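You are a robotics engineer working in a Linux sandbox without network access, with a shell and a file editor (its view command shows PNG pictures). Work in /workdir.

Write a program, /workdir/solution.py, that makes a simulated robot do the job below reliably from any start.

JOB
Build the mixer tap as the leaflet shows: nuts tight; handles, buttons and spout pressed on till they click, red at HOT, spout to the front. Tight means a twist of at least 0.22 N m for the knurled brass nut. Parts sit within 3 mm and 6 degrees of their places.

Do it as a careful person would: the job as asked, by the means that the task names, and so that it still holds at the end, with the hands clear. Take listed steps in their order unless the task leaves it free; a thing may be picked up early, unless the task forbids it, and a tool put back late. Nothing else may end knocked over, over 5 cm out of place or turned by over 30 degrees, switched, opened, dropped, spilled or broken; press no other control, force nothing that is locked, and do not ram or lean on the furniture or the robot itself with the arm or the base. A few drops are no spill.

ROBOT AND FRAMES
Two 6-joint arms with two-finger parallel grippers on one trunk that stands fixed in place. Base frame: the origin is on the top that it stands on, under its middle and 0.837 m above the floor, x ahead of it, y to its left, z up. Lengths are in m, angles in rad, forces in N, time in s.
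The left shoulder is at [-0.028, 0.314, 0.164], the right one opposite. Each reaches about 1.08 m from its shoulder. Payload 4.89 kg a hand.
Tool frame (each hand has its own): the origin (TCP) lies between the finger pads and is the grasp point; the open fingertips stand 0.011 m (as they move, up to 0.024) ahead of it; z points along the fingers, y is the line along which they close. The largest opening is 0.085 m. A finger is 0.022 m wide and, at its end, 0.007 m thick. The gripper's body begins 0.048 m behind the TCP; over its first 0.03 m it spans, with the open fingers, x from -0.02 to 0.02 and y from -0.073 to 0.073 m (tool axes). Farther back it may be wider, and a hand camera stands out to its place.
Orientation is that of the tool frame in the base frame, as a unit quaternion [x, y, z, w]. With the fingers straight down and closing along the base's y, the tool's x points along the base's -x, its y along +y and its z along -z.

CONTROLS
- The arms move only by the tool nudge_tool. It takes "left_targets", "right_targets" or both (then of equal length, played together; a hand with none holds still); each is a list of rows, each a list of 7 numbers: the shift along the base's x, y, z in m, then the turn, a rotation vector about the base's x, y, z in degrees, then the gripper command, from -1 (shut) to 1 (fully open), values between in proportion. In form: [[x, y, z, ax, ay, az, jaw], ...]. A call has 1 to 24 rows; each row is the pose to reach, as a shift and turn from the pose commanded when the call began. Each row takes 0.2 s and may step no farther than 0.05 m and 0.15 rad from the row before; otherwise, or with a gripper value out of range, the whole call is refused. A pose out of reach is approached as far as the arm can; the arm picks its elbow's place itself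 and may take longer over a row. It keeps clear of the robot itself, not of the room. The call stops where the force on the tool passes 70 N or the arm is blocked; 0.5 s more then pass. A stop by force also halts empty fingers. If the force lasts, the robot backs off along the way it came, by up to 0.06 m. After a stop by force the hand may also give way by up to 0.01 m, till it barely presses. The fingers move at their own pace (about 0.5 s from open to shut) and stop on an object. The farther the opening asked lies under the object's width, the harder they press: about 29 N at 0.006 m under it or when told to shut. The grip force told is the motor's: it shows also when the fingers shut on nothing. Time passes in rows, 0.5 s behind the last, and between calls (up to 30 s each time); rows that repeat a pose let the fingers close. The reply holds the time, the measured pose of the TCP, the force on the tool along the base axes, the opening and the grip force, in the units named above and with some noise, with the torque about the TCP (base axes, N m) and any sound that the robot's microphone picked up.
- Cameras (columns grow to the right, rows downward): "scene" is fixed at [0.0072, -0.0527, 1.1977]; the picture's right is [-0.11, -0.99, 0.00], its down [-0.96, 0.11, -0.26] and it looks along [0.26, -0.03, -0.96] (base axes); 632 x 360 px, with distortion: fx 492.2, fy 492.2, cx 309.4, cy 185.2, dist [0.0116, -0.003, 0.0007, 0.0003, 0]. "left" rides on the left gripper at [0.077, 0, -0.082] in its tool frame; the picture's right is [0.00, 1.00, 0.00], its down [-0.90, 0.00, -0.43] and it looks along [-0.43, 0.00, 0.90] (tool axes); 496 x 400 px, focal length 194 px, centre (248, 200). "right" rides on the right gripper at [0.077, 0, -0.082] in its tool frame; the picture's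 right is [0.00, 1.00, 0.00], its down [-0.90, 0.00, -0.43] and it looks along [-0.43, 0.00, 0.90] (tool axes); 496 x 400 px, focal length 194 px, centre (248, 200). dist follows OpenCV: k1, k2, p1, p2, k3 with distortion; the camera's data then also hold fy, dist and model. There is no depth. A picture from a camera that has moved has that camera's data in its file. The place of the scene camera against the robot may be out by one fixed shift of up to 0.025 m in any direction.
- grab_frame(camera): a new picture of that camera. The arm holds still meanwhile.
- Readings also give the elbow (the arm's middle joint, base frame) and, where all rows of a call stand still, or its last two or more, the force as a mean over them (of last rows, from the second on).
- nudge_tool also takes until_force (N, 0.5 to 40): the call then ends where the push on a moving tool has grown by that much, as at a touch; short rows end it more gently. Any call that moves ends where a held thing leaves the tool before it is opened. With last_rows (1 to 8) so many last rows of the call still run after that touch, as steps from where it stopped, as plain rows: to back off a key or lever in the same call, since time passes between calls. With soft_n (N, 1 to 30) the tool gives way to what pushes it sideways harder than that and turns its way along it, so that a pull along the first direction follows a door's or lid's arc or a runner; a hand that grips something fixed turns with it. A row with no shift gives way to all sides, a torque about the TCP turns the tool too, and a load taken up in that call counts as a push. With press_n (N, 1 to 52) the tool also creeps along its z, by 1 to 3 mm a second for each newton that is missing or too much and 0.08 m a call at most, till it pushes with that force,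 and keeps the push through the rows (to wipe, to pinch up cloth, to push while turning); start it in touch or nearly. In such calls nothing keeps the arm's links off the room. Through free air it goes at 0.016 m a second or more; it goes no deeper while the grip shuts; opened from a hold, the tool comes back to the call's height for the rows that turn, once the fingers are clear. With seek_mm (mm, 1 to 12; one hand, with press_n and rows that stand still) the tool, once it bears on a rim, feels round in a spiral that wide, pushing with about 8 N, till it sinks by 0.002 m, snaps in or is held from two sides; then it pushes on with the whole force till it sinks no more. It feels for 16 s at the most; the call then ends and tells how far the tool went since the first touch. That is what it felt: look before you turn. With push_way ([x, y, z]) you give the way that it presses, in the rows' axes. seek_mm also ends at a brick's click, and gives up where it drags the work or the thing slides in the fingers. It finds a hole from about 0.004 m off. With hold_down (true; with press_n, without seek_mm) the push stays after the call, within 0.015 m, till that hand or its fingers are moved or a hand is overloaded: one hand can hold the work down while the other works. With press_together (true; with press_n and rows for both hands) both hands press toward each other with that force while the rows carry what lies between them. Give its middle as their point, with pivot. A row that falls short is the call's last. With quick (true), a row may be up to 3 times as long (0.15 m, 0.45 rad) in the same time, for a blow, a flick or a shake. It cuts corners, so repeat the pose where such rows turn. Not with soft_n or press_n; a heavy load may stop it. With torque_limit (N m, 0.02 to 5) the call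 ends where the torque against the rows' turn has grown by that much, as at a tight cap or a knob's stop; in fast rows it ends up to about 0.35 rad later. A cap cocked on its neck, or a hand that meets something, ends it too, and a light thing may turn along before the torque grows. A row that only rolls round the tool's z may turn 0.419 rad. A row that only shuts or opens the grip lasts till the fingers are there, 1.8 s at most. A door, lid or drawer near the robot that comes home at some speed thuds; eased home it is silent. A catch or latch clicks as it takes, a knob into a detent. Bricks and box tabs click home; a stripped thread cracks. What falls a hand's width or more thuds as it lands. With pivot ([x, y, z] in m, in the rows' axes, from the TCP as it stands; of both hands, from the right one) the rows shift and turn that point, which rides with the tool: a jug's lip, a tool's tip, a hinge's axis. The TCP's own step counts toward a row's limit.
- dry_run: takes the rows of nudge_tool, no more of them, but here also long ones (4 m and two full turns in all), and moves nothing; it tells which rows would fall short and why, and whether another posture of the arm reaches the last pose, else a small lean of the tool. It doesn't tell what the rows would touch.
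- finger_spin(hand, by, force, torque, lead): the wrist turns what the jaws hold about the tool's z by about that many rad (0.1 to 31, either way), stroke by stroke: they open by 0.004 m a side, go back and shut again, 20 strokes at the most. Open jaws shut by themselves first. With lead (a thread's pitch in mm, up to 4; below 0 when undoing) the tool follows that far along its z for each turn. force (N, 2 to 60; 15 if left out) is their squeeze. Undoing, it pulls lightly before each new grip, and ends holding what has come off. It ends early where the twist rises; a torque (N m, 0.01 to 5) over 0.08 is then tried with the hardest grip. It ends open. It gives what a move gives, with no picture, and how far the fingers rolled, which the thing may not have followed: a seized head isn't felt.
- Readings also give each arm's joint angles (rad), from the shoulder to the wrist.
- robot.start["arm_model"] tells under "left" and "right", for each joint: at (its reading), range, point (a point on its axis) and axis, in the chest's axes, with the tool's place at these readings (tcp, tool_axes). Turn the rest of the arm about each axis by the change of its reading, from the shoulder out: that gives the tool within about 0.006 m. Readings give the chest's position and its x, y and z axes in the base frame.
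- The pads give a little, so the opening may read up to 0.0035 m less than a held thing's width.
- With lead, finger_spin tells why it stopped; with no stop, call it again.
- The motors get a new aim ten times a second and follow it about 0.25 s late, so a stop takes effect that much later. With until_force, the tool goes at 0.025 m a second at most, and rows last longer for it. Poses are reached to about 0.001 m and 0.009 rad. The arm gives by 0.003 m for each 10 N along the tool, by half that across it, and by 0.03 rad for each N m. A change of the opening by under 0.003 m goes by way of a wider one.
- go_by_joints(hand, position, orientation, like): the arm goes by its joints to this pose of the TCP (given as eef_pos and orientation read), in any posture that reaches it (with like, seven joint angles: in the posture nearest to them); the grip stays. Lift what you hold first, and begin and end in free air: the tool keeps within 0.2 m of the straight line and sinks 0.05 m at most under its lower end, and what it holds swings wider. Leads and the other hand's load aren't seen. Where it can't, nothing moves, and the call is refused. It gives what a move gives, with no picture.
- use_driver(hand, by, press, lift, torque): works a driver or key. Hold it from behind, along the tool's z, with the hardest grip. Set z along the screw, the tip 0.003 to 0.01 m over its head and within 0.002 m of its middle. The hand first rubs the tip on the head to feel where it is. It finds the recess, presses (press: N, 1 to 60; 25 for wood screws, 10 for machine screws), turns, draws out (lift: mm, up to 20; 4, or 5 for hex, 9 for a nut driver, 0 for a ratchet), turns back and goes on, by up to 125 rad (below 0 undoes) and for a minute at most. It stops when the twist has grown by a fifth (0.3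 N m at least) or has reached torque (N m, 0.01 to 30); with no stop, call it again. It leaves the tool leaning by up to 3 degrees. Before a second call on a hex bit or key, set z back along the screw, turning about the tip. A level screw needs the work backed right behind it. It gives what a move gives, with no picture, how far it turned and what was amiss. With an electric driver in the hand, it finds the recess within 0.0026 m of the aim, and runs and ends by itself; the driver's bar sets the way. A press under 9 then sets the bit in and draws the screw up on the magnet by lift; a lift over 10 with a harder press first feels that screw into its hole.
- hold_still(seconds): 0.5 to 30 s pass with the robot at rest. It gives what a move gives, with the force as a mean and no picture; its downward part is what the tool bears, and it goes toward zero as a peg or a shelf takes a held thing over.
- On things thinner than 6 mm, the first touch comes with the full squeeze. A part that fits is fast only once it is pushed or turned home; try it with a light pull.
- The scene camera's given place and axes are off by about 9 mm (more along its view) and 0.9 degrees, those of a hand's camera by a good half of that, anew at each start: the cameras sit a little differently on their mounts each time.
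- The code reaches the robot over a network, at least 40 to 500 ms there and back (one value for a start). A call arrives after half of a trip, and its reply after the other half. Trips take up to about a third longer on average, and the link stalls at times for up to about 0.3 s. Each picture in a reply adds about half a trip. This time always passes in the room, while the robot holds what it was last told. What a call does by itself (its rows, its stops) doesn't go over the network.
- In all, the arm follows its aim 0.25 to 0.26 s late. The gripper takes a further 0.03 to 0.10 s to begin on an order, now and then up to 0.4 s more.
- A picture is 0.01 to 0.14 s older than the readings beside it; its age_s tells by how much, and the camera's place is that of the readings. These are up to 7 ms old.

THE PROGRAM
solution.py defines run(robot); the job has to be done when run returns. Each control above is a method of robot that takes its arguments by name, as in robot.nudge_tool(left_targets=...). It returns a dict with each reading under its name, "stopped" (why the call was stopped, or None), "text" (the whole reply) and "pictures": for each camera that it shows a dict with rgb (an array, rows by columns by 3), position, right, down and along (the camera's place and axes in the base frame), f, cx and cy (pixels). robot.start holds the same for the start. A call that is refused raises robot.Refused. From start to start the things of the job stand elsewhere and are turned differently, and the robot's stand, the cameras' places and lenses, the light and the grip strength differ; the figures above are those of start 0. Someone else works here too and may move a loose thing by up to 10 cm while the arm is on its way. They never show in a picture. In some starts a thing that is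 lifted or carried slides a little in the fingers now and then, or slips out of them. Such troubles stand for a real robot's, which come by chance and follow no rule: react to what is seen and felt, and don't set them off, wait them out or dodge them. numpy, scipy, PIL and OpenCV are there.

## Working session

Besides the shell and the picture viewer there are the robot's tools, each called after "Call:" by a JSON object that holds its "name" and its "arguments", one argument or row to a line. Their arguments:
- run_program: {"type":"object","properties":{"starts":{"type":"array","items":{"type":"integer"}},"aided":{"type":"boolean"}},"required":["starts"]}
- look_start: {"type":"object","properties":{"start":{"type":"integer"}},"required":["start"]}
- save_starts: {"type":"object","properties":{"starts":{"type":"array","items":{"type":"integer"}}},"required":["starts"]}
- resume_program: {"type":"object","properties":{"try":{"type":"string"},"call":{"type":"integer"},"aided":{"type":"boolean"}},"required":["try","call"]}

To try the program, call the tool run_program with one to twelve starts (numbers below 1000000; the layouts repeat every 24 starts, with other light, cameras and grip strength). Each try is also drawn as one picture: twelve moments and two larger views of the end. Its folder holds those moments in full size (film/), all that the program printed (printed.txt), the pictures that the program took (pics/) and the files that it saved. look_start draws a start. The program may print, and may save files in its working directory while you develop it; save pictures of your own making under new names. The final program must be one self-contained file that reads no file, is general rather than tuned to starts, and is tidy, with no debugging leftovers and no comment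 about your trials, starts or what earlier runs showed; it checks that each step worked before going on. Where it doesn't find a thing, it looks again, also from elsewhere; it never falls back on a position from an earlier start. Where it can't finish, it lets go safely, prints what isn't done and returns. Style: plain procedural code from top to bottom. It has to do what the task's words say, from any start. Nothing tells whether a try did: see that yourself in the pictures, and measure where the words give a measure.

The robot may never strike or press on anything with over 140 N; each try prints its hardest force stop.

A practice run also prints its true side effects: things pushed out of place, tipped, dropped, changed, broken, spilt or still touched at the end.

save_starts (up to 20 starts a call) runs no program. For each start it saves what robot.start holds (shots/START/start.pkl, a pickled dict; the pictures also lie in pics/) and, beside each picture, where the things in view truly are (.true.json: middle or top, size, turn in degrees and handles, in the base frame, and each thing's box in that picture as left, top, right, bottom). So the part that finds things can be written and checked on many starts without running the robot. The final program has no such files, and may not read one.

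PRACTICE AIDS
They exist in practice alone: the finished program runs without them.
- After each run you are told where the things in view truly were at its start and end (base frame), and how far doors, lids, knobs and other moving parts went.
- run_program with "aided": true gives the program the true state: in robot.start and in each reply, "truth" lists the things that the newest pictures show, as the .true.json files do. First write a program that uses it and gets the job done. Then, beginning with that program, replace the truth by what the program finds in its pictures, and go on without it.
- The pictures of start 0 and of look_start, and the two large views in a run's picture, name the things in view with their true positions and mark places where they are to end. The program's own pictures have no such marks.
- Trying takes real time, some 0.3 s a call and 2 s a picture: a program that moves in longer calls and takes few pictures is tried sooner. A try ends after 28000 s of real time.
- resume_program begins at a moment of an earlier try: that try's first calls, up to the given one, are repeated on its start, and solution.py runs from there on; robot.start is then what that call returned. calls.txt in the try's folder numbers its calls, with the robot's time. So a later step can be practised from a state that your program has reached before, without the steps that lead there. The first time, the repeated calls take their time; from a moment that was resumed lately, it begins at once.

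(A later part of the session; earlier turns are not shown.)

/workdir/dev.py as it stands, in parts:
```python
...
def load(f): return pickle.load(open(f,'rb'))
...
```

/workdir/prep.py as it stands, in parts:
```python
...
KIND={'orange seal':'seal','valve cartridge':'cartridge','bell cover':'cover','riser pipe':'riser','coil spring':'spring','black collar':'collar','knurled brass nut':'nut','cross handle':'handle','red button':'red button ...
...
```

```bash
cd /workdir && cat src/e_move.py src/f_cam.py
```

```text
# ---------------------------------------------------------------- moving

PARKED = {"left": joints_for("left", np.array([0.27, 0.33, 0.28]), pointing(-90 * DEG)),
          "right": np.array([-2.9, 0.1, 1.5, 1.6, np.pi / 2, 0])}


def call(name, **arguments):
    reply = getattr(now.robot, name)(**arguments)
    if "left_eef_pos" in reply:
        now.reading = reply
    return reply


def pose_of(hand):
    return np.array(now.reading[hand + "_eef_pos"]), Rotation.from_quat(now.reading[hand + "_orientation"]).as_matrix()


def joints_of(hand):
    return np.delete(now.reading[hand + "_joint angles"], 2)


def width_of(hand):
    return float(np.clip(now.reading[hand + "_grip_width"], 0, FULL_OPENING))


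def held_part(hand):
    tcp, tool = pose_of(hand)
    return shifted(now.load, tcp, tool)


def rows_for(hand, path):
    start, axes = now.aim[hand]
    jaw = now.jaw[hand] / FULL_OPENING * 2 - 1
    return {hand + "_targets": [np.concatenate([tcp - start, turn_between(axes, tool) / DEG, [jaw]]).tolist() for tcp, tool in path]}


def play(hand, path, **options):
    """Takes the tool through these poses. Tells whether it came to the last one."""
    while path:
        near = list(itertools.takewhile(lambda pose: length(turn_between(now.aim[hand][1], pose[1])) < 1.9, path[:24]))
        reply = call("nudge_tool", **rows_for(hand, near), **options)
        tcp, tool = pose_of(hand)
        arrived = not reply["stopped"] and length(tcp - near[-1][0]) < 0.006 and length(turn_between(tool, near[-1][1])) < 0.06
        now.aim[hand] = near[-1] if arrived and "press_n" not in options else (tcp, tool)
        now.clicked |= any(word in str(reply.get("heard")) for word in ("snap", "click"))
        if now.load and width_of(hand) < now.held_width * 0.5:
            raise Trouble("it slipped out of the fingers")
        if not arrived:
            return False
        path = path[len(near):]
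    return True


def straight(hand, tcp, tool=None, step=0.04, **options):
    start, axes = now.aim[hand]
    twist = np.zeros(3) if tool is None else turn_between(axes, tool)
    count = max(1, int(np.ceil(max(length(tcp - start) / step, length(twist) / 0.12))))
    return play(hand, [(start + (tcp - start) * k / count, turn(twist * k / count) @ axes) for k in range(1, count + 1)], **options)


def stay(hand, rows=1, **options):
    return play(hand, [now.aim[hand]] * rows, **options)


def set_jaw(hand, width):
    now.jaw[hand] = min(width, FULL_OPENING)
    stay(hand, 2)


def between(hand, stops, step, turn_step):
    """Postures from stop to stop, evenly by the joints, with the tool going no more than a step each time."""
    postures = [stops[0]]
    for start, end in zip(stops, stops[1:]):
        tcp, tool = tool_pose(hand, np.linspace(start, end, 9))
        turns = Rotation.from_matrix(tool[1:] @ tool[:-1].transpose(0, 2, 1)).magnitude()
        count = int(np.ceil(8 * max(length(np.diff(tcp, axis=0)).max() / step, turns.max() / turn_step) - 0.02))
        postures += list(np.linspace(start, end, count + 1)[1:])
    return np.array(postures)


def lowest_clear(hand, tcp, tool):
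    """The lowest place, at or over this one, from which the hand can travel; else the one with the most room."""
    places = tcp + np.arange(0, 0.24, 0.008)[:, None] * UP
    postures = joints_for(hand, places, np.broadcast_to(tool, (len(places), 3, 3)))
    postures = postures[np.cumsum(np.isnan(postures[:, 0])) == 0]
    return places[np.minimum(travel_gap(hand, postures), TRAVEL_GAP).argmax()] if len(postures) else tcp


def route(hand, start, goal):
    """Postures to pass on a clear way from the start to the goal, as low as may be."""
    def raised(joints, height):
        tcp, tool = tool_pose(hand, joints)
        higher = joints_for(hand, tcp + max(0, height - tcp[2]) * UP, tool)
        return joints if np.isnan(higher[0]) else higher

    needed = min(TRAVEL_GAP, *travel_gap(hand, np.array([start, goal]))) - 0.003
    lowest, chance = min(tool_pose(hand, joints)[0][2] for joints in (start, goal)), np.random.default_rng(0)
    for attempt in range(120):
        height, aside = lowest + 0.025 * attempt, 0
        if attempt > 9:
            height, aside = chance.uniform(lowest, 0.34), chance.normal(0, [0.2, 0.15, 0.2, 0.2, 0.1, 0.6])
        ends = [raised(joints, height) for joints in (start, goal)]
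        middle = raised(np.clip((ends[0] + ends[1]) / 2 + aside, JOINT_LOW + 0.01, JOINT_HIGH - 0.01), height)
        stops = [start, ends[0], middle, ends[1], goal]
        if all(travel_gap(hand, between(hand, stops, step, step * 9)).min() >= needed for step in (0.05, 0.013)):
            return stops
    raise Trouble(f"there is no clear way for the {hand} arm")


def lift_clear(hand):
    tcp, tool = now.aim[hand]
    top = lowest_clear(hand, tcp, tool)
    if top[2] > tcp[2]:
        straight(hand, top, step=0.025)


def travel(hand, goal):
    lift_clear(hand)
    start = joints_for(hand, *now.aim[hand])
    stops = route(hand, joints_of(hand) if np.isnan(start[0]) else start, goal)
    if not play(hand, list(zip(*tool_pose(hand, between(hand, stops, 0.044, 0.12)[1:])))):
        raise Trouble(f"the {hand} arm was held up on its way")


def go(hand, tcp, tool):
    """Takes the hand over to this pose and lowers it there, feeling for things in the way."""
    if now.busy != hand:
        park(other(hand))
        now.busy = hand
    top = lowest_clear(hand, tcp, tool)
    goal = joints_for(hand, top, tool)
    if np.isnan(goal[0]):
        raise Trouble(f"the {hand} arm does not reach that far")
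    travel(hand, goal)
    if top[2] > tcp[2] and not straight(hand, tcp, step=0.02, until_force=6):
        raise Trouble("something is in the way of the hand")


def park(hand):
    goal = PARKED[hand].copy()
    if hand == "right":
        goal[5] = np.clip(joints_of(hand)[5], -2.5, 2.5)
    if abs(joints_of(hand) - goal).max() > 0.1:
        travel(hand, goal)


# ---------------------------------------------------------------- pictures

def make_view(hand, picture, tcp, tool, width, robot_balls):
    """A hand camera's picture with its colour planes, their slopes and the hand's pose."""
    logs = cv2.GaussianBlur(np.log(picture["rgb"].astype(np.float32) + 10), (0, 0), 0.6)
    red, green, blue = cv2.split(logs)
    planes = cv2.merge([(red + green + blue) / 3, 1.5 * (red - green), 1.5 * (green - blue)])
    axes = Rotation.from_matrix(np.column_stack([picture[k] for k in ("right", "down", "along")])).as_matrix()
    place = np.array(picture["position"])
    return SimpleNamespace(planes=planes, du=cv2.Sobel(planes, -1, 1, 0, scale=1 / 8), dv=cv2.Sobel(planes, -1, 0, 1, scale=1 / 8),
                           f=picture["f"], centre=np.array([picture["cx"], picture["cy"]]) - 0.5, given=(place, axes),
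                           place=place, axes=axes, tcp=tcp, tool=tool, width=width, robot=robot_balls, hand=hand,
                           held=[], cells=None, edges=None)


def correct_view(view, mount):
    place, axes = view.given
    view.place, view.axes = place + axes @ mount[:3] * MM, axes @ turn(mount[3:] * DEG)
    return view


def project(view, points):
    local = (points - view.place) @ view.axes
    return view.centre + view.f * local[..., :2] / np.maximum(local[..., 2:], 0.01)


def rays(view, pixels):
    flat = (pixels - view.centre) / view.f
    return np.concatenate([flat, np.ones_like(flat[..., :1])], -1) @ view.axes.T


def sample(image, pixels):
    grid = pixels.reshape(-1, pixels.shape[-2], 2).astype(np.float32)
    values = cv2.remap(image, grid, None, cv2.INTER_LINEAR, borderMode=cv2.BORDER_REPLICATE)
    return values.reshape(pixels.shape[:-1] + image.shape[2:])


def in_sight(view, points, margin=MM):
    """Which points lie in the picture and are not hidden by the robot."""
    pixels = project(view, points)
    clear = ((pixels > 2) & (pixels < np.array(view.planes.shape[1::-1]) - 3)).all(-1)
    eye, way = (view.place - view.tcp) @ view.tool, (points - view.place) @ view.tool + 1e-9
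    low, high = (corners[:6] for corners in hand_boxes(view.width))
    for mirror in ([1, 1, 1], [1, -1, 1]):
        a, b = (((corners * mirror - eye) / way[..., None, :]) for corners in (low - margin, high + margin))
        enter, leave = np.minimum(a, b).max(-1), np.maximum(a, b).min(-1)
        clear &= ~((enter < leave) & (enter < 1) & (leave > 0)).any(-1)
    centres, radii = view.robot[:, :3] - view.place, view.robot[:, 3]
    passing = unit(points - view.place) @ centres.T
    hit = (dot(centres, centres) - passing ** 2 < radii ** 2) & (passing > 0) & (passing < length(points - view.place)[..., None])
    return clear & ~hit.any(-1)


def keypoints(view):
    grey = view.planes[..., 0]
    grey = np.clip(128 + 170 * (grey - cv2.GaussianBlur(grey, (0, 0), 12)), 0, 255).astype(np.uint8)
    points, marks = cv2.SIFT_create(2000, contrastThreshold=0.02, enable_precise_upscale=True).detectAndCompute(grey, None)
    pixels = np.array([p.pt for p in points])
    keep = in_sight(view, view.place + rays(view, pixels), 0.006)
    flat = np.column_stack([(pixels - view.centre) / view.f, np.ones(len(pixels))])
    return flat[keep], np.sqrt(marks / marks.sum(1, keepdims=True))[keep]


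def calibrate(views):
    """How a hand camera really sits (mm, degrees), how unsure that is (mm), and the points it matched in the room."""
    found = [keypoints(view) for view in views]
    pairs = [(i, j, found[i][0][a.queryIdx], found[j][0][a.trainIdx])
             for i, j in itertools.combinations(range(len(views)), 2)
             for a, b in cv2.BFMatcher().knnMatch(found[i][1], found[j][1], k=2) if a.distance < 0.8 * b.distance]
    first, second, flat_a, flat_b = (np.array(column) for column in zip(*pairs))
    places, axes = (np.array([view.given[k] for view in views]) for k in (0, 1))

    def meet(mount):
        """How far (px) the two rays of each match miss each other, where they meet, how far off, and px per m of depth."""
        eyes, looks = places + axes @ mount[:3] * MM, axes @ turn(mount[3:] * DEG)
        a, b = np.einsum("nij,nj->ni", looks[first], flat_a), np.einsum("nij,nj->ni", looks[second], flat_b)
        base, normal = eyes[second] - eyes[first], np.cross(a, b)
        s, t = (dot(np.cross(base, way), normal) / dot(normal, normal) for way in (b, a))
        points, scale = (eyes[first] + a * s[:, None] + eyes[second] + b * t[:, None]) / 2, views[0].f / np.hypot(s, t)
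        return dot(base, unit(normal)) * scale, points, np.minimum(s, t), length(normal) * scale

    def misfit(mount, good, on_top):
        gaps, points, _, parallax = meet(mount)
        return np.concatenate([gaps[good], 0.7 * (points[:, 2] * parallax)[on_top], mount[:3] * 0.02, mount[3:] * 0.1])

    mount = np.zeros(6)
    for gate, soft in ((15, 4), (4, 1), (1.5, 0.3), (1, 0.2)):
        gaps, points, depth, parallax = meet(mount)
        good = (abs(gaps) < gate) & (depth > 0.07) & (depth < 0.7) & (points[:, 2] > -0.03)
        on_top = good & (points[:, 0] < 0.13) & (abs(points[:, 2]) < 0.004) & (gate < 2)
        result = least_squares(misfit, mount, loss="cauchy", f_scale=soft, args=(good, on_top))
        mount = result.x
    doubt = 0.2 * np.sqrt(np.diag(np.linalg.inv(result.jac.T @ result.jac)))[:3].max()
    gaps, points, depth, parallax = meet(mount)
    return mount, doubt, points[good & (abs(gaps) < 0.5) & (parallax > 120)]


def take_view(hand):
    picture = call("grab_frame", camera=hand)["pictures"][hand]
    arms = [with_radius(arm_balls(arm_chain(side, joints_of(side))[0]), ARM_BALLS[:, 2] - 0.004) for side in (hand, other(hand))]
    robot_balls = np.vstack([arms[0][~WRIST], arms[1], trunk_balls()[:11] - [0, 0, 0, 0.016]])
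    view = correct_view(make_view(hand, picture, *pose_of(hand), width_of(hand), robot_balls), now.mount[hand])
    view.held = [held_part(hand)] if now.load else []
    return view
```

```bash
cd /workdir && cat src/g_fit.py src/h_find.py src/z_run.py devtail.py
```

```text
# ---------------------------------------------------------------- fitting outlines to pictures

def hidden_by(part, points, eye):
    """Which points the part hides from the eye."""
    way, size = unit(eye - points), part.shape.size
    passing = dot(middle_of(part) - points, way)
    near = (length(points + way * passing[:, None] - middle_of(part)) < size) & (passing > -size)
    hidden = np.zeros(len(points), bool)
    if near.any() and part.kind != "tray":
        steps = np.maximum(passing[near, None] + np.arange(-size, size, 0.001 + size / 40), 0.0015)
        march = points[near, None] + way[near, None] * steps[..., None]
        hidden[near] = inside(part.shape, (march - part.origin) @ part.axes, 0.6 * MM).any(1)
    return hidden


def edge_lines(view, part):
    """The lines in space along which a part may show an edge in this view."""
    lines = []
    for piece in part.shape.pieces:
        points = part.origin + (piece[:, None, :1] * ring(1, 0) + piece[:, None, 1:] * UP).reshape(-1, 3) @ part.axes.T
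        hull = cv2.convexHull(project(view, points).astype(np.float32), returnPoints=False)[:, 0]
        lines.append(points[[*hull, hull[0]]])
    lines += [part.origin + np.vstack([loop, loop[:1]]) @ part.axes.T for loop in part.shape.loops]
    for a, b, radius in part.shape.rods:
        a, b = part.origin + part.axes @ a, part.origin + part.axes @ b
        sight = unit((a + b) / 2 - view.place)
        if length(b - a) < MM:
            lines.append(a + ring(radius, 0, 24)[[*range(24), 0]] @ frame_about(sight).T)
        else:
            lines += [np.array([a, b]) + side * radius * unit(np.cross(sight, b - a)) for side in (1, -1)]
    return lines


def outline(view, parts, others=(), unhindered=False):
    """Points on the edges that the parts show in this view, with the edges' normals in the picture."""
    points, steps = [], []
    for line in (line for part in parts for line in edge_lines(view, part)):
        way = np.concatenate([[0], np.cumsum(length(np.diff(project(view, line), axis=0)))])
        at = np.linspace(0, way[-1], int(np.clip(way[-1] / 2.5, min(len(line), 8), 90)) + 1)
        even = np.column_stack([np.interp(at, way, column) for column in line.T])
        points.append((even[1:] + even[:-1]) / 2)
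        steps.append(np.diff(even, axis=0))
    points, steps = np.vstack(points), np.vstack(steps)
    keep = np.ones(len(points), bool) if unhindered else in_sight(view, points)
    for part in [*parts, *others]:
        keep[keep] = ~hidden_by(part, points[keep], view.place)
    along = unit(project(view, points + steps / 2) - project(view, points - steps / 2))
    return points[keep], along[keep, ::-1] * [1, -1]


def edge_evidence(views, parts, others, pivot, reach):
    """How clearly an edge shows at each offset (px) from each outline point, and how a shift or turn moves the point."""
    offsets = np.arange(-reach, reach + 0.1, 0.5)
    others = [part for part in others if length(middle_of(part) - pivot) < parts[0].shape.size + part.shape.size + 0.06]
    profiles, slopes = [np.zeros((0, len(offsets)))], [np.zeros((0, 6))]
    for view in views:
        points, normals = outline(view, parts, [*others, *view.held])
        if len(points):
            pixels = project(view, points)
            across = pixels[:, None] + normals[:, None] * offsets[:, None]
            du, dv, nu, nv = sample(view.du, across), sample(view.dv, across), normals[:, :1, None], normals[:, 1:, None]
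            profiles.append(np.maximum(length(du * nu + dv * nv) - 1.5 * length(dv * nu - du * nv), 0))
            shift = np.column_stack([dot(project(view, points + way * 1e-4) - pixels, normals) * 1e4 for way in np.eye(3)])
            slopes.append(np.column_stack([shift, np.cross(points - pivot, shift)]))
    return offsets, np.vstack(profiles), np.vstack(slopes)


def slide(views, parts, ways, reach, others=()):
    """The parts, shifted along the ways by up to the reach to where their outlines lie best on edges."""
    pivot = middle_of(parts[0])
    scale = views[0].f / min(length(view.place - pivot) for view in views)
    steps = np.linspace(-reach, reach, 2 * int(np.clip(reach * scale * 1.3, 2, 14 if len(ways) < 3 else 6)) + 1)
    shifts = np.array(list(itertools.product(steps, repeat=len(ways)))) @ np.array(ways)
    offsets, profiles, slopes = edge_evidence(views, parts, others, pivot, np.ceil(1.7 * reach * scale) + 2)
    if len(profiles) < 12:
        return parts
    index = np.clip(np.rint((shifts @ slopes[:, :3].T - offsets[0]) * 2).astype(int), 0, len(offsets) - 1)
    scores = (profiles / (profiles + 0.05))[np.arange(len(profiles)), index].mean(1)
    return [shifted(part, shifts[scores.argmax()]) for part in parts]


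def fit(views, parts, ways, hinges=(), others=(), blurs=(1.5, 1.0, 0.7)):
    """The parts, moved as one along the ways and about the hinges till their outlines lie on edges, and how well they do."""
    freedoms = np.array([[*way * MM, 0, 0, 0] for way in ways] + [[0, 0, 0, *hinge * 0.03] for hinge in hinges])
    for blur in blurs:
        pivot = middle_of(parts[0])
        offsets, profiles, slopes = edge_evidence(views, parts, others, pivot, np.ceil(3 * blur) + 1)
        if len(profiles) < 12:
            return parts, 0.0
        slopes, amount = slopes @ freedoms.T, np.zeros(len(freedoms))
        weights = (profiles / (profiles.max(1, keepdims=True) + 0.03)) ** 2
        for _ in range(12):
            pull = weights * np.exp(-0.5 * ((offsets - (slopes @ amount)[:, None]) / blur) ** 2)
            amount = np.linalg.solve(slopes.T @ (slopes * pull.sum(1)[:, None]) + 0.02 * np.eye(len(amount)), slopes.T @ (pull @ offsets))
        twist = amount @ freedoms
        parts = [shifted(part, twist[:3], turn(twist[3:]), pivot) for part in parts]
    clarity = (profiles * (abs(offsets - (slopes @ amount)[:, None]) <= 0.75)).max(1)
    return parts, (clarity / (clarity + 0.05)).mean()


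# ---------------------------------------------------------------- finding things

# Poses of each hand for looking over the whole top: x, y, z, yaw and lean (degrees).
LOOKOUTS = {"right": [(0.31, -0.54, 0.21, -170, 0), (0.37, -0.43, 0.22, -100, 0), (0.48, -0.38, 0.22, -45, -5), (0.47, -0.54, 0.22, 15, -10),
                      (0.36, -0.53, 0.22, 70, -10), (0.42, -0.26, 0.22, 0, 0), (0.43, -0.12, 0.23, 45, 10), (0.33, -0.04, 0.21, 100, -15),
                      (0.27, -0.12, 0.2, 170, 25), (0.3, -0.28, 0.21, 160, 0)],
            "left": [(0.28, 0.06, 0.21, 30, -15), (0.43, 0.03, 0.23, -20, 10), (0.4, -0.16, 0.22, -60, 0), (0.26, -0.3, 0.2, -90, 10),
                     (0.27, -0.2, 0.2, -160, 0), (0.25, 0.02, 0.2, -175, 25), (0.32, -0.05, 0.21, -110, -15)]}


CELLS = np.array([[(x, y, 0.0) for y in np.arange(-0.72, 0.27, 0.003)] for x in np.arange(0.05, 0.68, 0.003)])

# Colours against the counter's (brightness, red over green, green over blue) and how far they stray.
BRASS, CHROME = ((-0.7, 0.35, 1.35), (0.9, 0.25, 0.5)), ((-0.4, -0.05, -0.05), (0.9, 0.3, 0.45))
COLOURS = {"seal": ((-0.5, 1.05, 0.2), (0.6, 0.3, 0.3)), "red button": ((-0.6, 1.75, 0), (0.7, 0.4, 0.3)),
           "blue button": ((-0.7, -0.9, -1.4), (0.7, 0.45, 0.4)), "nut": BRASS, "cartridge": BRASS,
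           "collar": ((-1.4, -0.05, -0.1), (0.55, 0.2, 0.3)), "tray": ((-0.5, -0.37, -0.58), (0.7, 0.15, 0.2)),
           "plate": ((-0.8, -0.08, -0.15), (0.4, 0.12, 0.15)), "red dot": ((-0.2, 1.15, -0.1), (0.7, 0.45, 0.3))}

# For each kind of part: how many there are and how it may rest, as tilt (degrees) and the headings to try; likeliest first.
RESTS = {"seal": (3, [(0, 1), (90, 6)]), "red button": (1, [(0, 1), (180, 1), (90, 12)]),
         "blue button": (1, [(0, 1), (180, 1), (90, 12)]), "nut": (3, [(0, 1), (25, 8), (180, 1), (90, 12)]),
         "cartridge": (2, [(0, 1), (101, 24), (78, 24)]), "collar": (1, [(0, 1), (25, 8), (90, 6)]),
         "riser": (1, [(0, 1), (93, 48)]), "spout": (1, [(0, 48), (90, 48), (-90, 48)]),
         "handle": (2, [(0, 24), (35, 24), (160, 24)]), "cover": (2, [(0, 1), (25, 8), (180, 1), (105, 12)]),
         "spring": (1, [(0, 1), (90, 12)])}


def look_over(hand):
    views = []
    for *tcp, yaw, lean in LOOKOUTS[hand]:
        go(hand, np.array(tcp), pointing(yaw * DEG, lean * DEG))
        views.append(take_view(hand))
    return views


def of_kind(kind):
    return [part for part in now.things if part.kind == kind]


def likeness(view, colours, kind):
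    mean, stray = np.float32(COLOURS.get(kind, CHROME))
    return np.exp(-0.5 * (((colours - now.tint[view.hand] - mean) / stray) ** 2).sum(-1))


def worth(view, points):
    """How much a view tells about these places."""
    return in_sight(view, points, 0.003) * np.clip(1 - (length(points - view.place) / 0.6) ** 2, 0, 1)


def cell_worth(view):
    if view.cells is None:
        view.cells = cv2.resize(worth(view, CELLS[::4, ::4] + 0.015 * UP), CELLS.shape[1::-1])
    return view.cells


def best_views(views, place, count=6):
    worths = [worth(view, place[None])[0] for view in views]
    return [views[k] for k in np.argsort(worths)[::-1][:count] if worths[k] > 0]


def counter_tint(views):
    return np.median(np.vstack([sample(view.planes, project(view, CELLS))[(cell_worth(view) > 0.5) & (CELLS[..., 0] < 0.5)]
                                for view in views]), 0)


def colour_map(views, kind, height):
    """For each cell, how much of this colour the views see at that height over it."""
    total = sum(cell_worth(view) * likeness(view, sample(view.planes, project(view, CELLS + height * UP)), kind) for view in views)
    return total / (sum(cell_worth(view) for view in views) + 0.15)


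def at_cells(image, points):
    return sample(image.astype(np.float32), (points[..., 1::-1] - CELLS[0, 0, 1::-1]) / 0.003)


def peaks(image, count, apart=0.02):
    rows, columns = np.nonzero((image == maximum_filter(image, int(apart / 0.003) * 2 + 1)) & (image > 0))
    order = np.argsort(-image[rows, columns])[:count]
    return list(zip(rows[order], columns[order]))


def find_leaflet(points):
    """The block behind the leaflet's face, from the points matched on it."""
    face = points[(points[:, 0] > 0.42) & (points[:, 2] > 0.012)]
    feet = face[:, 0] - face[:, 2] * np.tan(LEAFLET_LEAN)
    if len(face) < 20:
        return now.leaflet
    foot = feet[(abs(feet[:, None] - feet) < 0.003).sum(1).argmax()]
    low, high = np.percentile(face[abs(feet - foot) < 0.004, 1], [1, 99])
    return leaflet_block(np.array([foot, (low + high) / 2, 0]), 2 * LEAFLET_WIDTH - min(high - low + 0.03, LEAFLET_WIDTH))


def find_tray(views):
    blue = cv2.morphologyEx(np.uint8(colour_map(views, "tray", 0.01) > 0.35), cv2.MORPH_OPEN, np.ones((3, 3)))
    count, labels, sizes, _ = cv2.connectedComponentsWithStats(blue)
    if count < 2:
        raise Trouble("the tray is not to be seen")
    centre, (wide, long), angle = cv2.minAreaRect(np.float32(CELLS[labels == 1 + sizes[1:, 4].argmax()][:, :2]))
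    tray = thing("tray", [*centre, 0], turn(UP * wrap((angle + 90 * (wide > long)) * DEG, np.pi)))
    (tray,), score = fit(views, [tray], [EX, EY], [UP], blurs=(4, 2, 1))
    if score < 0.3:
        raise Trouble("the tray is not to be seen")
    return tray


def body_at(centre, axes):
    return [thing("plate", centre, axes)] + [thing("socket", centre + axes[:, 0] * k * SOCKET_SPACING, axes) for k in (-1, 0, 1)]


def find_body(views):
    """The plate, its x from HOT to COLD, and the three sockets; found by the plate's dark face and its two dots."""
    red, blue, dark = (colour_map(views, kind, 0.013) for kind in ("red dot", "blue button", "plate"))
    face = np.array([(x, y, 0) for x in np.linspace(-0.11, 0.11, 12) for y in (-0.05, 0.046)])
    spins = turn(np.arange(0, 360, 1.5)[:, None] * DEG * UP)
    guesses = []
    for cell in peaks(cv2.GaussianBlur(red, (0, 0), 1.5), 10):
        centres = CELLS[cell] - spins @ RED_DOT
        scores = at_cells(dark, carried(centres, spins, face)).mean(1) * at_cells(blue, carried(centres, spins, ring(0.004, 0, 5) + BLUE_DOT)).mean(1)
        guesses.append((scores.max(), centres[scores.argmax()], spins[scores.argmax()]))
    score, centre, axes = max(guesses, key=lambda guess: guess[0], default=(0, None, None))
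    if score > 0.05:
        body, score = fit(best_views(views, centre, 8), body_at(centre, axes), [EX, EY], [UP], blurs=(3, 1.5, 1, 0.7))
    if score < 0.3:
        raise Trouble("the mixer body is not to be seen")
    return body


def ground_height(points):
    heights = np.zeros(points.shape[:-1])
    for slab in of_kind("tray") + of_kind("plate"):
        heights[(abs((points - slab.origin) @ slab.axes)[..., :2] < slab.shape.slab[:2]).all(-1)] = slab.shape.slab[2]
    return heights


def edge_maps(view):
    """For twelve directions, how much clearer than usual thereabouts an edge lies at or beside each pixel."""
    if view.edges is None:
        uu, uv, vv = dot(view.du, view.du), dot(view.du, view.dv), dot(view.dv, view.dv)
        maps = []
        for c, s, _ in np.float32(ring(1, 0, 24)[:12]):
            across = np.maximum(c * c * uu + 2 * c * s * uv + s * s * vv, 0)
            edge = np.maximum(np.sqrt(across) - 1.5 * np.sqrt(np.maximum(uu + vv - across, 0)), 0)
            maps.append(cv2.dilate(edge / (edge + 0.05), np.ones((3, 3))))
        view.edges = np.int8(100 * (np.array(maps) - 0.6 * cv2.GaussianBlur(np.mean(maps, 0), (0, 0), 4)))
    return view.edges


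def edge_map(views, part, where, heights):
    """For the cells where it may be, how well the part's outline lies on edges with its middle over the cell."""
    total, weight = np.zeros(where.shape), np.full(where.shape, 0.3)
    rows, columns = np.nonzero(where)
    tiles = rows // 40 * 100 + columns // 40
    for tile in np.unique(tiles):
        cells = rows[tiles == tile], columns[tiles == tile]
        places = CELLS[cells] + heights[cells][:, None] * UP
        centre = places.mean(0)
        for view in sorted(views, key=lambda view: -cell_worth(view)[cells].mean())[:5]:
            points, normals = outline(view, [shifted(part, centre - level(middle_of(part)))], unhindered=True)
            pick = np.linspace(0, len(points) - 1, min(len(points), 48)).astype(int)
            local = np.float32((points[pick] - centre) @ view.axes) + np.float32((places - view.place) @ view.axes)[:, None]
            u, v = (np.rint(view.centre[k] + view.f * local[..., k] / np.maximum(local[..., 2], 0.01)).astype(int) for k in (0, 1))
            maps, bins = edge_maps(view), np.rint(bearing(normals[pick]) / np.pi * 12).astype(int) % 12
            total[cells] += cell_worth(view)[cells] * maps[bins, np.clip(v, 0, maps.shape[1] - 1), np.clip(u, 0, maps.shape[2] - 1)].mean(1)
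            weight[cells] += cell_worth(view)[cells]
    return total / weight / 100


def resting(kind, tilt, yaw):
    """A part at rest on the counter with this tilt; a tilted handle leans on two of its arms."""
    axes = turn(UP * yaw) @ turn(EX * tilt) @ turn(UP * np.pi / 4 * (kind == "handle"))
    balls = balls_of([thing(kind, np.zeros(3), axes)])
    return thing(kind, -UP * (balls[:, 2] - balls[:, 3]).min(), axes)


def colour_match(views, part):
    points = balls_of([part])[:, :3]
    seen = [likeness(view, sample(view.planes, project(view, points)[None])[0], part.kind)[in_sight(view, points)] for view in views]
    return np.concatenate(seen + [[0]]).mean()


def is_round(part):
    return not part.shape.rods


def measure(views, part, others, blurs=(2, 1.5, 1, 0.7)):
    """A loose part's pose by the views and how well that fits them; upright and on its support where that fits as well."""
    spins = [] if is_round(part) else [part.axes[:, 2]]
    (part,), score = fit(views, [part], [EX, EY, UP], [*part.axes.T[:2], *spins], others, blurs)
    if tilt_of(part.axes) < 14 * DEG:
        axes = turn(UP * bearing(part.axes[:, 0])) if spins else np.eye(3)
        origin = middle_of(part) - axes @ part.shape.middle
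        levels = ground_height(origin[None])[0] + np.array([0, 0.003, 0.009] if ground_height(origin[None])[0] else [0])
        origin[2] = levels[abs(levels - origin[2]).argmin()]
        (upright,), upright_score = fit(views, [thing(part.kind, origin, axes)], [EX, EY], [UP] * len(spins), others, blurs[-2:])
        if upright_score > score - 0.025:
            part, score = upright, upright_score
    return part, score


def overlap(part, others):
    """Whether the part would reach into any of the others."""
    points = balls_of([part])[:, :3]
    points = np.vstack([points, (points + middle_of(part)) / 2])
    return any(inside(other.shape, (points - other.origin) @ other.axes, 0.0015).mean() > 0.04 for other in others)


def find_parts(views, kind, count, near=None):
    """Up to so many parts of this kind that are not yet known, perhaps only near a place."""
    heights = ground_height(CELLS)
    where = (sum(cell_worth(view) for view in views) > 0.3) & (room_gap(CELLS + 0.01 * UP) > 0)
    if near is not None:
        where &= length(level(CELLS - near)) < 0.16
    if kind in COLOURS:
        colour = np.max([colour_map(views, kind, height) for height in (0.008, 0.017, 0.026)], 0)
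        where &= maximum_filter(colour, 5) > 0.3
    if kind in ("seal", "red button", "blue button"):
        heights = heights * 1.6
    found = []
    for tilt, headings in RESTS[kind][1]:
        yaws = np.arange(headings) * 2 * np.pi / headings
        if tilt == 0 and kind == "handle":
            yaws = yaws[:headings // 4]
        if tilt == 0 and kind == "spout":
            yaws = [bearing(-of_kind("tray")[0].axes[:, 1])]
        poses = [resting(kind, tilt * DEG, yaw) for yaw in yaws]
        maps = np.array([edge_map(views, pose, where, heights) for pose in poses])
        for cell in peaks(maps.max(0), count + 3, 0.015):
            pose = poses[maps[:, cell[0], cell[1]].argmax()]
            guess = shifted(pose, CELLS[cell] + heights[cell] * UP - level(middle_of(pose)))
            if not overlap(guess, now.things):
                near_views = best_views(views, middle_of(guess))
                part, score = measure(near_views, guess, now.things)
                found.append((score, colour_match(near_views, part), maps.max(0)[cell], tilt, part))
        yield found


def begin(robot):
    now.robot, now.reading, now.busy, now.load, now.clicked = robot, robot.start, None, None, False
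    now.aim = {hand: pose_of(hand) for hand in HANDS}
    now.jaw = {hand: FULL_OPENING for hand in HANDS}
    now.mount = {hand: np.zeros(6) for hand in HANDS}
    now.things, now.floor, now.leaflet = [], 0.14, leaflet_block(np.array([0.49, -0.2, 0]), 0.7)


def run(robot):
    begin(robot)
    for hand in ("right", "left"):
        look_over(hand)


# ---- development only
import pickle, time as _time
np.set_printoptions(precision=4, suppress=True, linewidth=200)
_D = dict(n=0, calls=0, t0=_time.time())
def log(*a):
    with open('log.txt', 'a') as f: print('[%d %.0fs]' % (_D['calls'], now.reading['clock']), *a, file=f)
_call = call
def call(name, **kw):
    r = _call(name, **kw); _D['calls'] += 1; _D['last'] = r
    h = kw.get('hand') or kw.get('camera') or ('left' if 'left_targets' in kw else 'right')
    if name == 'grab_frame': return r
    opt = {k: v for k, v in kw.items() if not k.endswith('_targets')}
    extra = {k: str(v)[:260] for k, v in r.items() if not k.startswith(('left_', 'right_', 'chest', 'head ', 'left joints', 'right joints')) and k not in ('text', 'clock', 'truth', 'pictures') and v is not None}
    if 'stopped' in extra: extra['stopped'] = extra['stopped'].replace("the force on the tool changed by as much as was asked; the commanded pose now lies on the row's line, as far along as the tool got", 'touch')
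    if 'reach' in r['text'] or name == 'dry_run': extra['text'] = ' | '.join(l for l in r['text'].split('\n') if 'reach' in l)[:300]
    R = now.reading
    log('   .', name[:5], h, len(kw.get(h + '_targets', [])), opt or '', np.round(np.array(R[h + '_eef_pos']) * 1000, 1), 'F', R[h + '_wrist_force'], 'w', R[h + '_grip_width'], extra or '')
    return r
_take_view = take_view
def take_view(hand):
    v = _take_view(hand); r = _D['last']; _D['n'] += 1
    d = dict(r['pictures'][hand]); d['truth'] = r.get('truth'); d['read'] = {k: x for k, x in now.reading.items() if k not in ('pictures', 'truth')}
    d['mount'] = now.mount[hand]; d['robot'] = v.robot; d['held'] = [(p.kind, p.origin, p.axes) for p in v.held]
    d['things'] = [(p.kind, p.origin, p.axes) for p in now.things]
    v.name = f"s{_D['n']:03d}_{hand}"; v.truth = d['truth']
    pickle.dump(d, open(v.name + '.pkl', 'wb')); log('   view', v.name)
    return v
```

```bash
cd /workdir; cat prep.py t12.py dev.py fake.py t6.py
```

```text
from dev import *
# calibrate all surveys, cache mounts + truth
KIND={'orange seal':'seal','valve cartridge':'cartridge','bell cover':'cover','riser pipe':'riser','coil spring':'spring','black collar':'collar','knurled brass nut':'nut','cross handle':'handle','red button':'red button','blue button':'blue button','swan neck':'spout','mixer body':'plate'}
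def truth_of(vs):
    T=[]
    for v in vs:
        for t in v.truth or []:
            k=KIND.get(t['name'],t['name'])
            if not any(u['kind']==k and length(np.array(u['centre'])-t['centre'])<0.004 for u in T): T.append(dict(t,kind=k))
    return T
def survey(d):
    vs=[loadview(f) for f in sorted(glob.glob(d+'/s0*.pkl'))[:17]]
    c=f'cache/{d.split("/")[-1]}.pk'
    if not os.path.exists(c):
        out={}
        for h in HANDS: out[h]=calibrate([v for v in vs if v.hand==h])
        pickle.dump(out,open(c,'wb'))
    out=load(c)
    for v in vs: correct_view(v,out[v.hand][0])
    return vs,out,truth_of(vs)
RUNS=sorted(glob.glob('runs/02[56]_*'))
if __name__=='__main__':
    for d in RUNS:
        t=time.time(); vs,out,T=survey(d)
        print(d[5:],*[(out[h][0],round(float(out[h][1]),2),len(out[h][2])) for h in HANDS],len(T),'%.1fs'%(time.time()-t))
from prep import *
L=load('layouts.pkl')
def setup(d):
    vs,out,T=survey(d); n=int(d.split('start')[1])%24
    for t in L[n]:
        k=KIND.get(t['name'],t['name'])
        if not any(u['kind']==k and length(np.array(u['centre'])-t['centre'])<0.012 for u in T): T.append(dict(t,kind=k))
    now.tint={h:counter_tint([v for v in vs if v.hand==h]) for h in HANDS}
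    now.leaflet=leaflet_block(np.array([0.49,-0.2,0]),0.7); now.leaflet=find_leaflet(np.vstack([out[h][2] for h in HANDS])); now.things=[]
    now.things=[find_tray(vs)]+find_body(vs)
    return vs,T
def err(p,T):
    c=[t for t in T if t['kind']==p.kind]
    if not c: return '?'
    t=min(c,key=lambda t:length(middle_of(p)-t['centre'])); e=length(middle_of(p)-t['centre'])/MM
    return 'e%.1f tilt %d/%d'%(e,tilt_of(p.axes)/DEG,t['tilt']) if e<15 else 'FALSE'
if __name__=='__main__':
  for d in [RUNS[i] for i in eval(sys.argv[1])]:
    t0=time.time(); vs,T=setup(d); b=now.things[1]; tb=[t for t in T if t['kind']=='plate'][0]
    print(d[9:],'leaflet',now.leaflet[0]/MM,now.leaflet[3][1]*2,'tray',now.things[0].origin/MM,'body',(b.origin-tb['centre'])[:2]/MM,wrap(bearing(b.axes[:,0])-tb['yaw']*DEG)/DEG,'%.1fs'%(time.time()-t0))
    for kind,(count,_) in RESTS.items():
        t0=time.time(); g=find_parts(vs,kind,count); f=next(g)
        if kind in('cartridge','spring','nut','cover','collar'): f=next(g)
        if kind=='cartridge': f=next(g)
        keep=[]
        for x in sorted(f,key=lambda x:-x[0]):
            if not overlap(x[-1],[k[-1] for k in keep]): keep.append(x)
        print('  ',kind,'%.1fs'%(time.time()-t0),' | '.join('%.2f c%.2f m%.2f %s'%(x[0],x[1],x[2],err(x[-1],T)) for x in keep[:count+2]))
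        now.things+=[x[-1] for x in keep[:count]]
import glob,pickle,sys,time,re,os
exec(''.join(open(f).read() for f in sorted(glob.glob('src/[a-z]_*.py'))))
np.set_printoptions(suppress=True,linewidth=200,precision=2)
def load(f): return pickle.load(open(f,'rb'))
def loadview(f,mount=None,h=None):
    p=load(f); r=p['read']
    if h is None: h=min(('left','right'),key=lambda h:np.linalg.norm(np.array(r[h+'_eef_pos'])-p['position']))
    v=make_view(h,p,np.array(r[h+'_eef_pos']),Rotation.from_quat(r[h+'_orientation']).as_matrix(),r[h+'_grip_width'],p.get('robot',np.zeros((0,4)))); v.held=[thing(*x) for x in p.get('held',[])]; v.things=[thing(*x) for x in p.get('things',[])]; v.truth=p.get('truth'); v.hand=h; v.rgb=p['rgb']; v.read=r; v.name=f
    if mount is not None: correct_view(v,np.array(mount[h] if isinstance(mount,dict) else mount))
    return v
M0={'left':[3.78,-1.43,-7.17,0.17,0.08,0.06],'right':[1.28,-6.94,6.25,0.14,-0.39,-0.24]}
M2={'left':[-3.91,-1.59,-14.57,-0.25,0.32,0.32],'right':[1.43,-5.34,14.43,-0.25,0.02,0.18]}
def V(run,n,m=M0): return loadview(glob.glob(f'runs/{run}*/s{n:03d}*')[0],m)
def zoom(v,centre,pts=(),half=50,size=380,text='',gamma=0.7):
    c=project(v,np.array(centre)); s=size/(2*half)
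    im=cv2.warpAffine(v.rgb[...,::-1].copy(),np.array([[s,0,size/2-s*c[0]],[0,s,size/2-s*c[1]]]),(size,size),flags=cv2.INTER_CUBIC)
    im=(255*(im/255.)**gamma).astype(np.uint8)
    if len(pts):
      for u in (project(v,pts)-c)*s+size/2:
        if abs(u).max()<1e4: cv2.circle(im,(int(u[0]*8),int(u[1]*8)),8,(0,255,0),-1,cv2.LINE_AA,3)
    cv2.putText(im,text,(3,13),0,0.42,(0,255,255),1); return im
def sheet(ims,nc,name='v/a.png'):
    ims=list(ims)
    while len(ims)%nc: ims.append(ims[0]*0)
    cv2.imwrite(name,np.vstack([np.hstack(ims[i:i+nc]) for i in range(0,len(ims),nc)]))
def Rz(deg): return turn(UP*deg*DEG)
from dev import *
class Fake:
    """kinematic stand-in"""
    def __init__(s,start):
        s.r={k:v for k,v in start.items() if k not in('pictures','truth')}; s.start=dict(s.r); s.t=0; s.calls=0; s.trace=[]
    def nudge_tool(s,**kw):
        h='left' if 'left_targets' in kw else 'right'; rows=np.array(kw[h+'_targets']); assert len(rows)<=24
        d=np.diff(np.vstack([np.zeros(7),rows]),axis=0); assert length(d[:,:3]).max()<=0.05 and length(d[:,3:6]).max()*DEG<=0.15,(length(d[:,:3]).max(),length(d[:,3:6]).max()*DEG)
        p=np.array(s.r[h+'_eef_pos'])+rows[-1,:3]; R=turn(rows[-1,3:6]*DEG)@Rotation.from_quat(s.r[h+'_orientation']).as_matrix()
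        q=joints_for(h,p,R); assert not np.isnan(q[0]),(p,R)
        s.r=dict(s.r); s.r[h+'_eef_pos']=p; s.r[h+'_orientation']=Rotation.from_matrix(R).as_quat(); s.r[h+'_joint angles']=np.insert(q,2,0); s.r['stopped']=None
        s.r[h+'_grip_width']=max((rows[-1,6]+1)/2*0.085,now.held_width if now.load else 0)
        s.t+=0.5+(max(len(rows)*.2,length(rows[-1,:3])/0.025) if 'until_force' in kw else len(rows)*.2); s.calls+=1; s.r['clock']=s.t; return s.r
from fake import *
import dev
def tv(hand):
    tcp,tool=pose_of(hand); A=tool@np.array([[0,1,0],[-.9,0,-.43],[-.43,0,.9]]).T
    pic=dict(rgb=np.zeros((400,496,3),np.uint8),right=A[:,0],down=A[:,1],along=A[:,2],position=tcp+tool@[.077,0,-.082],f=193.5,cx=248,cy=200)
    now.robot.grab_frame=lambda camera:dict(pictures={hand:pic}); return orig(hand)
orig=dev.take_view; dev.take_view=tv
for n in range(24):
    f=Fake(load(f'shots/{n}/start.pkl')); begin(f); t=time.time()
    try: vs=look_over('right')+look_over('left')
    except Trouble as e: print(n,e,pose_of('right')[0],pose_of('left')[0]); continue
    print(n,'sim',round(f.t),f.calls,'cpu %.1f'%(time.time()-t))
G=np.array([[[x,y,0.01] for y in np.arange(0.25,-0.72,-0.04)] for x in np.arange(0.66,0.05,-0.04)])
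print(sum(in_sight(v,G)&(length(G-v.place)<0.46) for v in vs))
```

View /workdir/start0/pics/000_scene.png

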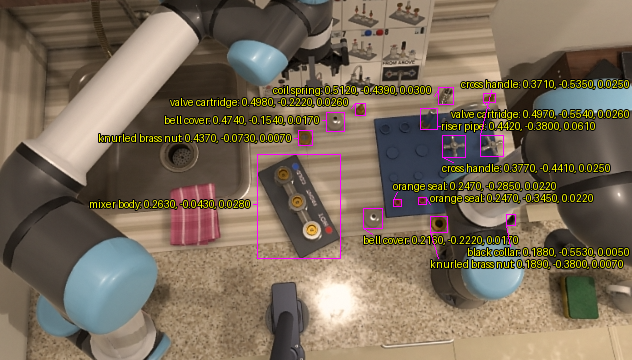

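```bash
cd /workdir && cat > t13.py <<'E'
from prep import *
L=load('layouts.pkl')
print(L[0][0])
from collections import defaultdict
D=defaultdict(list)
for n in range(24):
    for t in L[n]:
        D[KIND.get(t['name'],t['name'])].append((n,t))
for k,v in D.items():
    z=np.array([t['centre'][2] for n,t in v])*1000; tl=np.array([t['tilt'] for n,t in v])
    from collections import Counter
    print(k,len(v),'z',sorted(Counter(np.round(z).astype(int).tolist()).items()),'tilts',[(n,int(t['tilt'])) for n,t in v if t['tilt']>2])
E
python3 t13.py
```

```text
{'name': 'bell cover', 'centre': [0.216, -0.222, 0.017], 'size': [0.044, 0.044, 0.034], 'yaw': 90.0, 'tilt': 0, 'foot_top_z': [0.0, 0.034]}
cover 48 z [(17, 37), (22, 2), (23, 1), (24, 1), (27, 7)] tilts [(6, 15), (14, 24), (21, 18), (22, 16)]
collar 24 z [(5, 17), (10, 1), (11, 1), (15, 5)] tilts [(10, 24), (15, 26)]
blue button 8 z [(24, 8)] tilts []
spring 24 z [(12, 3), (30, 16), (40, 5)] tilts [(1, 90), (12, 90), (16, 90)]
handle 47 z [(25, 47)] tilts []
nut 72 z [(7, 56), (12, 1), (13, 3), (14, 2), (16, 1), (17, 9)] tilts [(3, 32), (11, 22), (12, 21), (13, 24), (20, 20), (22, 21), (23, 17)]
plate 24 z [(28, 22), (29, 2)] tilts []
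seal 72 z [(22, 72)] tilts []
red button 24 z [(24, 24)] tilts []
riser 24 z [(61, 24)] tilts []
cartridge 48 z [(9, 2), (16, 1), (26, 35), (27, 3), (36, 7)] tilts [(5, 77), (8, 102), (13, 102), (14, 7), (15, 7), (23, 7)]
spout 7 z [(72, 7)] tilts []
mixer tap leaflet 1 z [(133, 1)] tilts []
```

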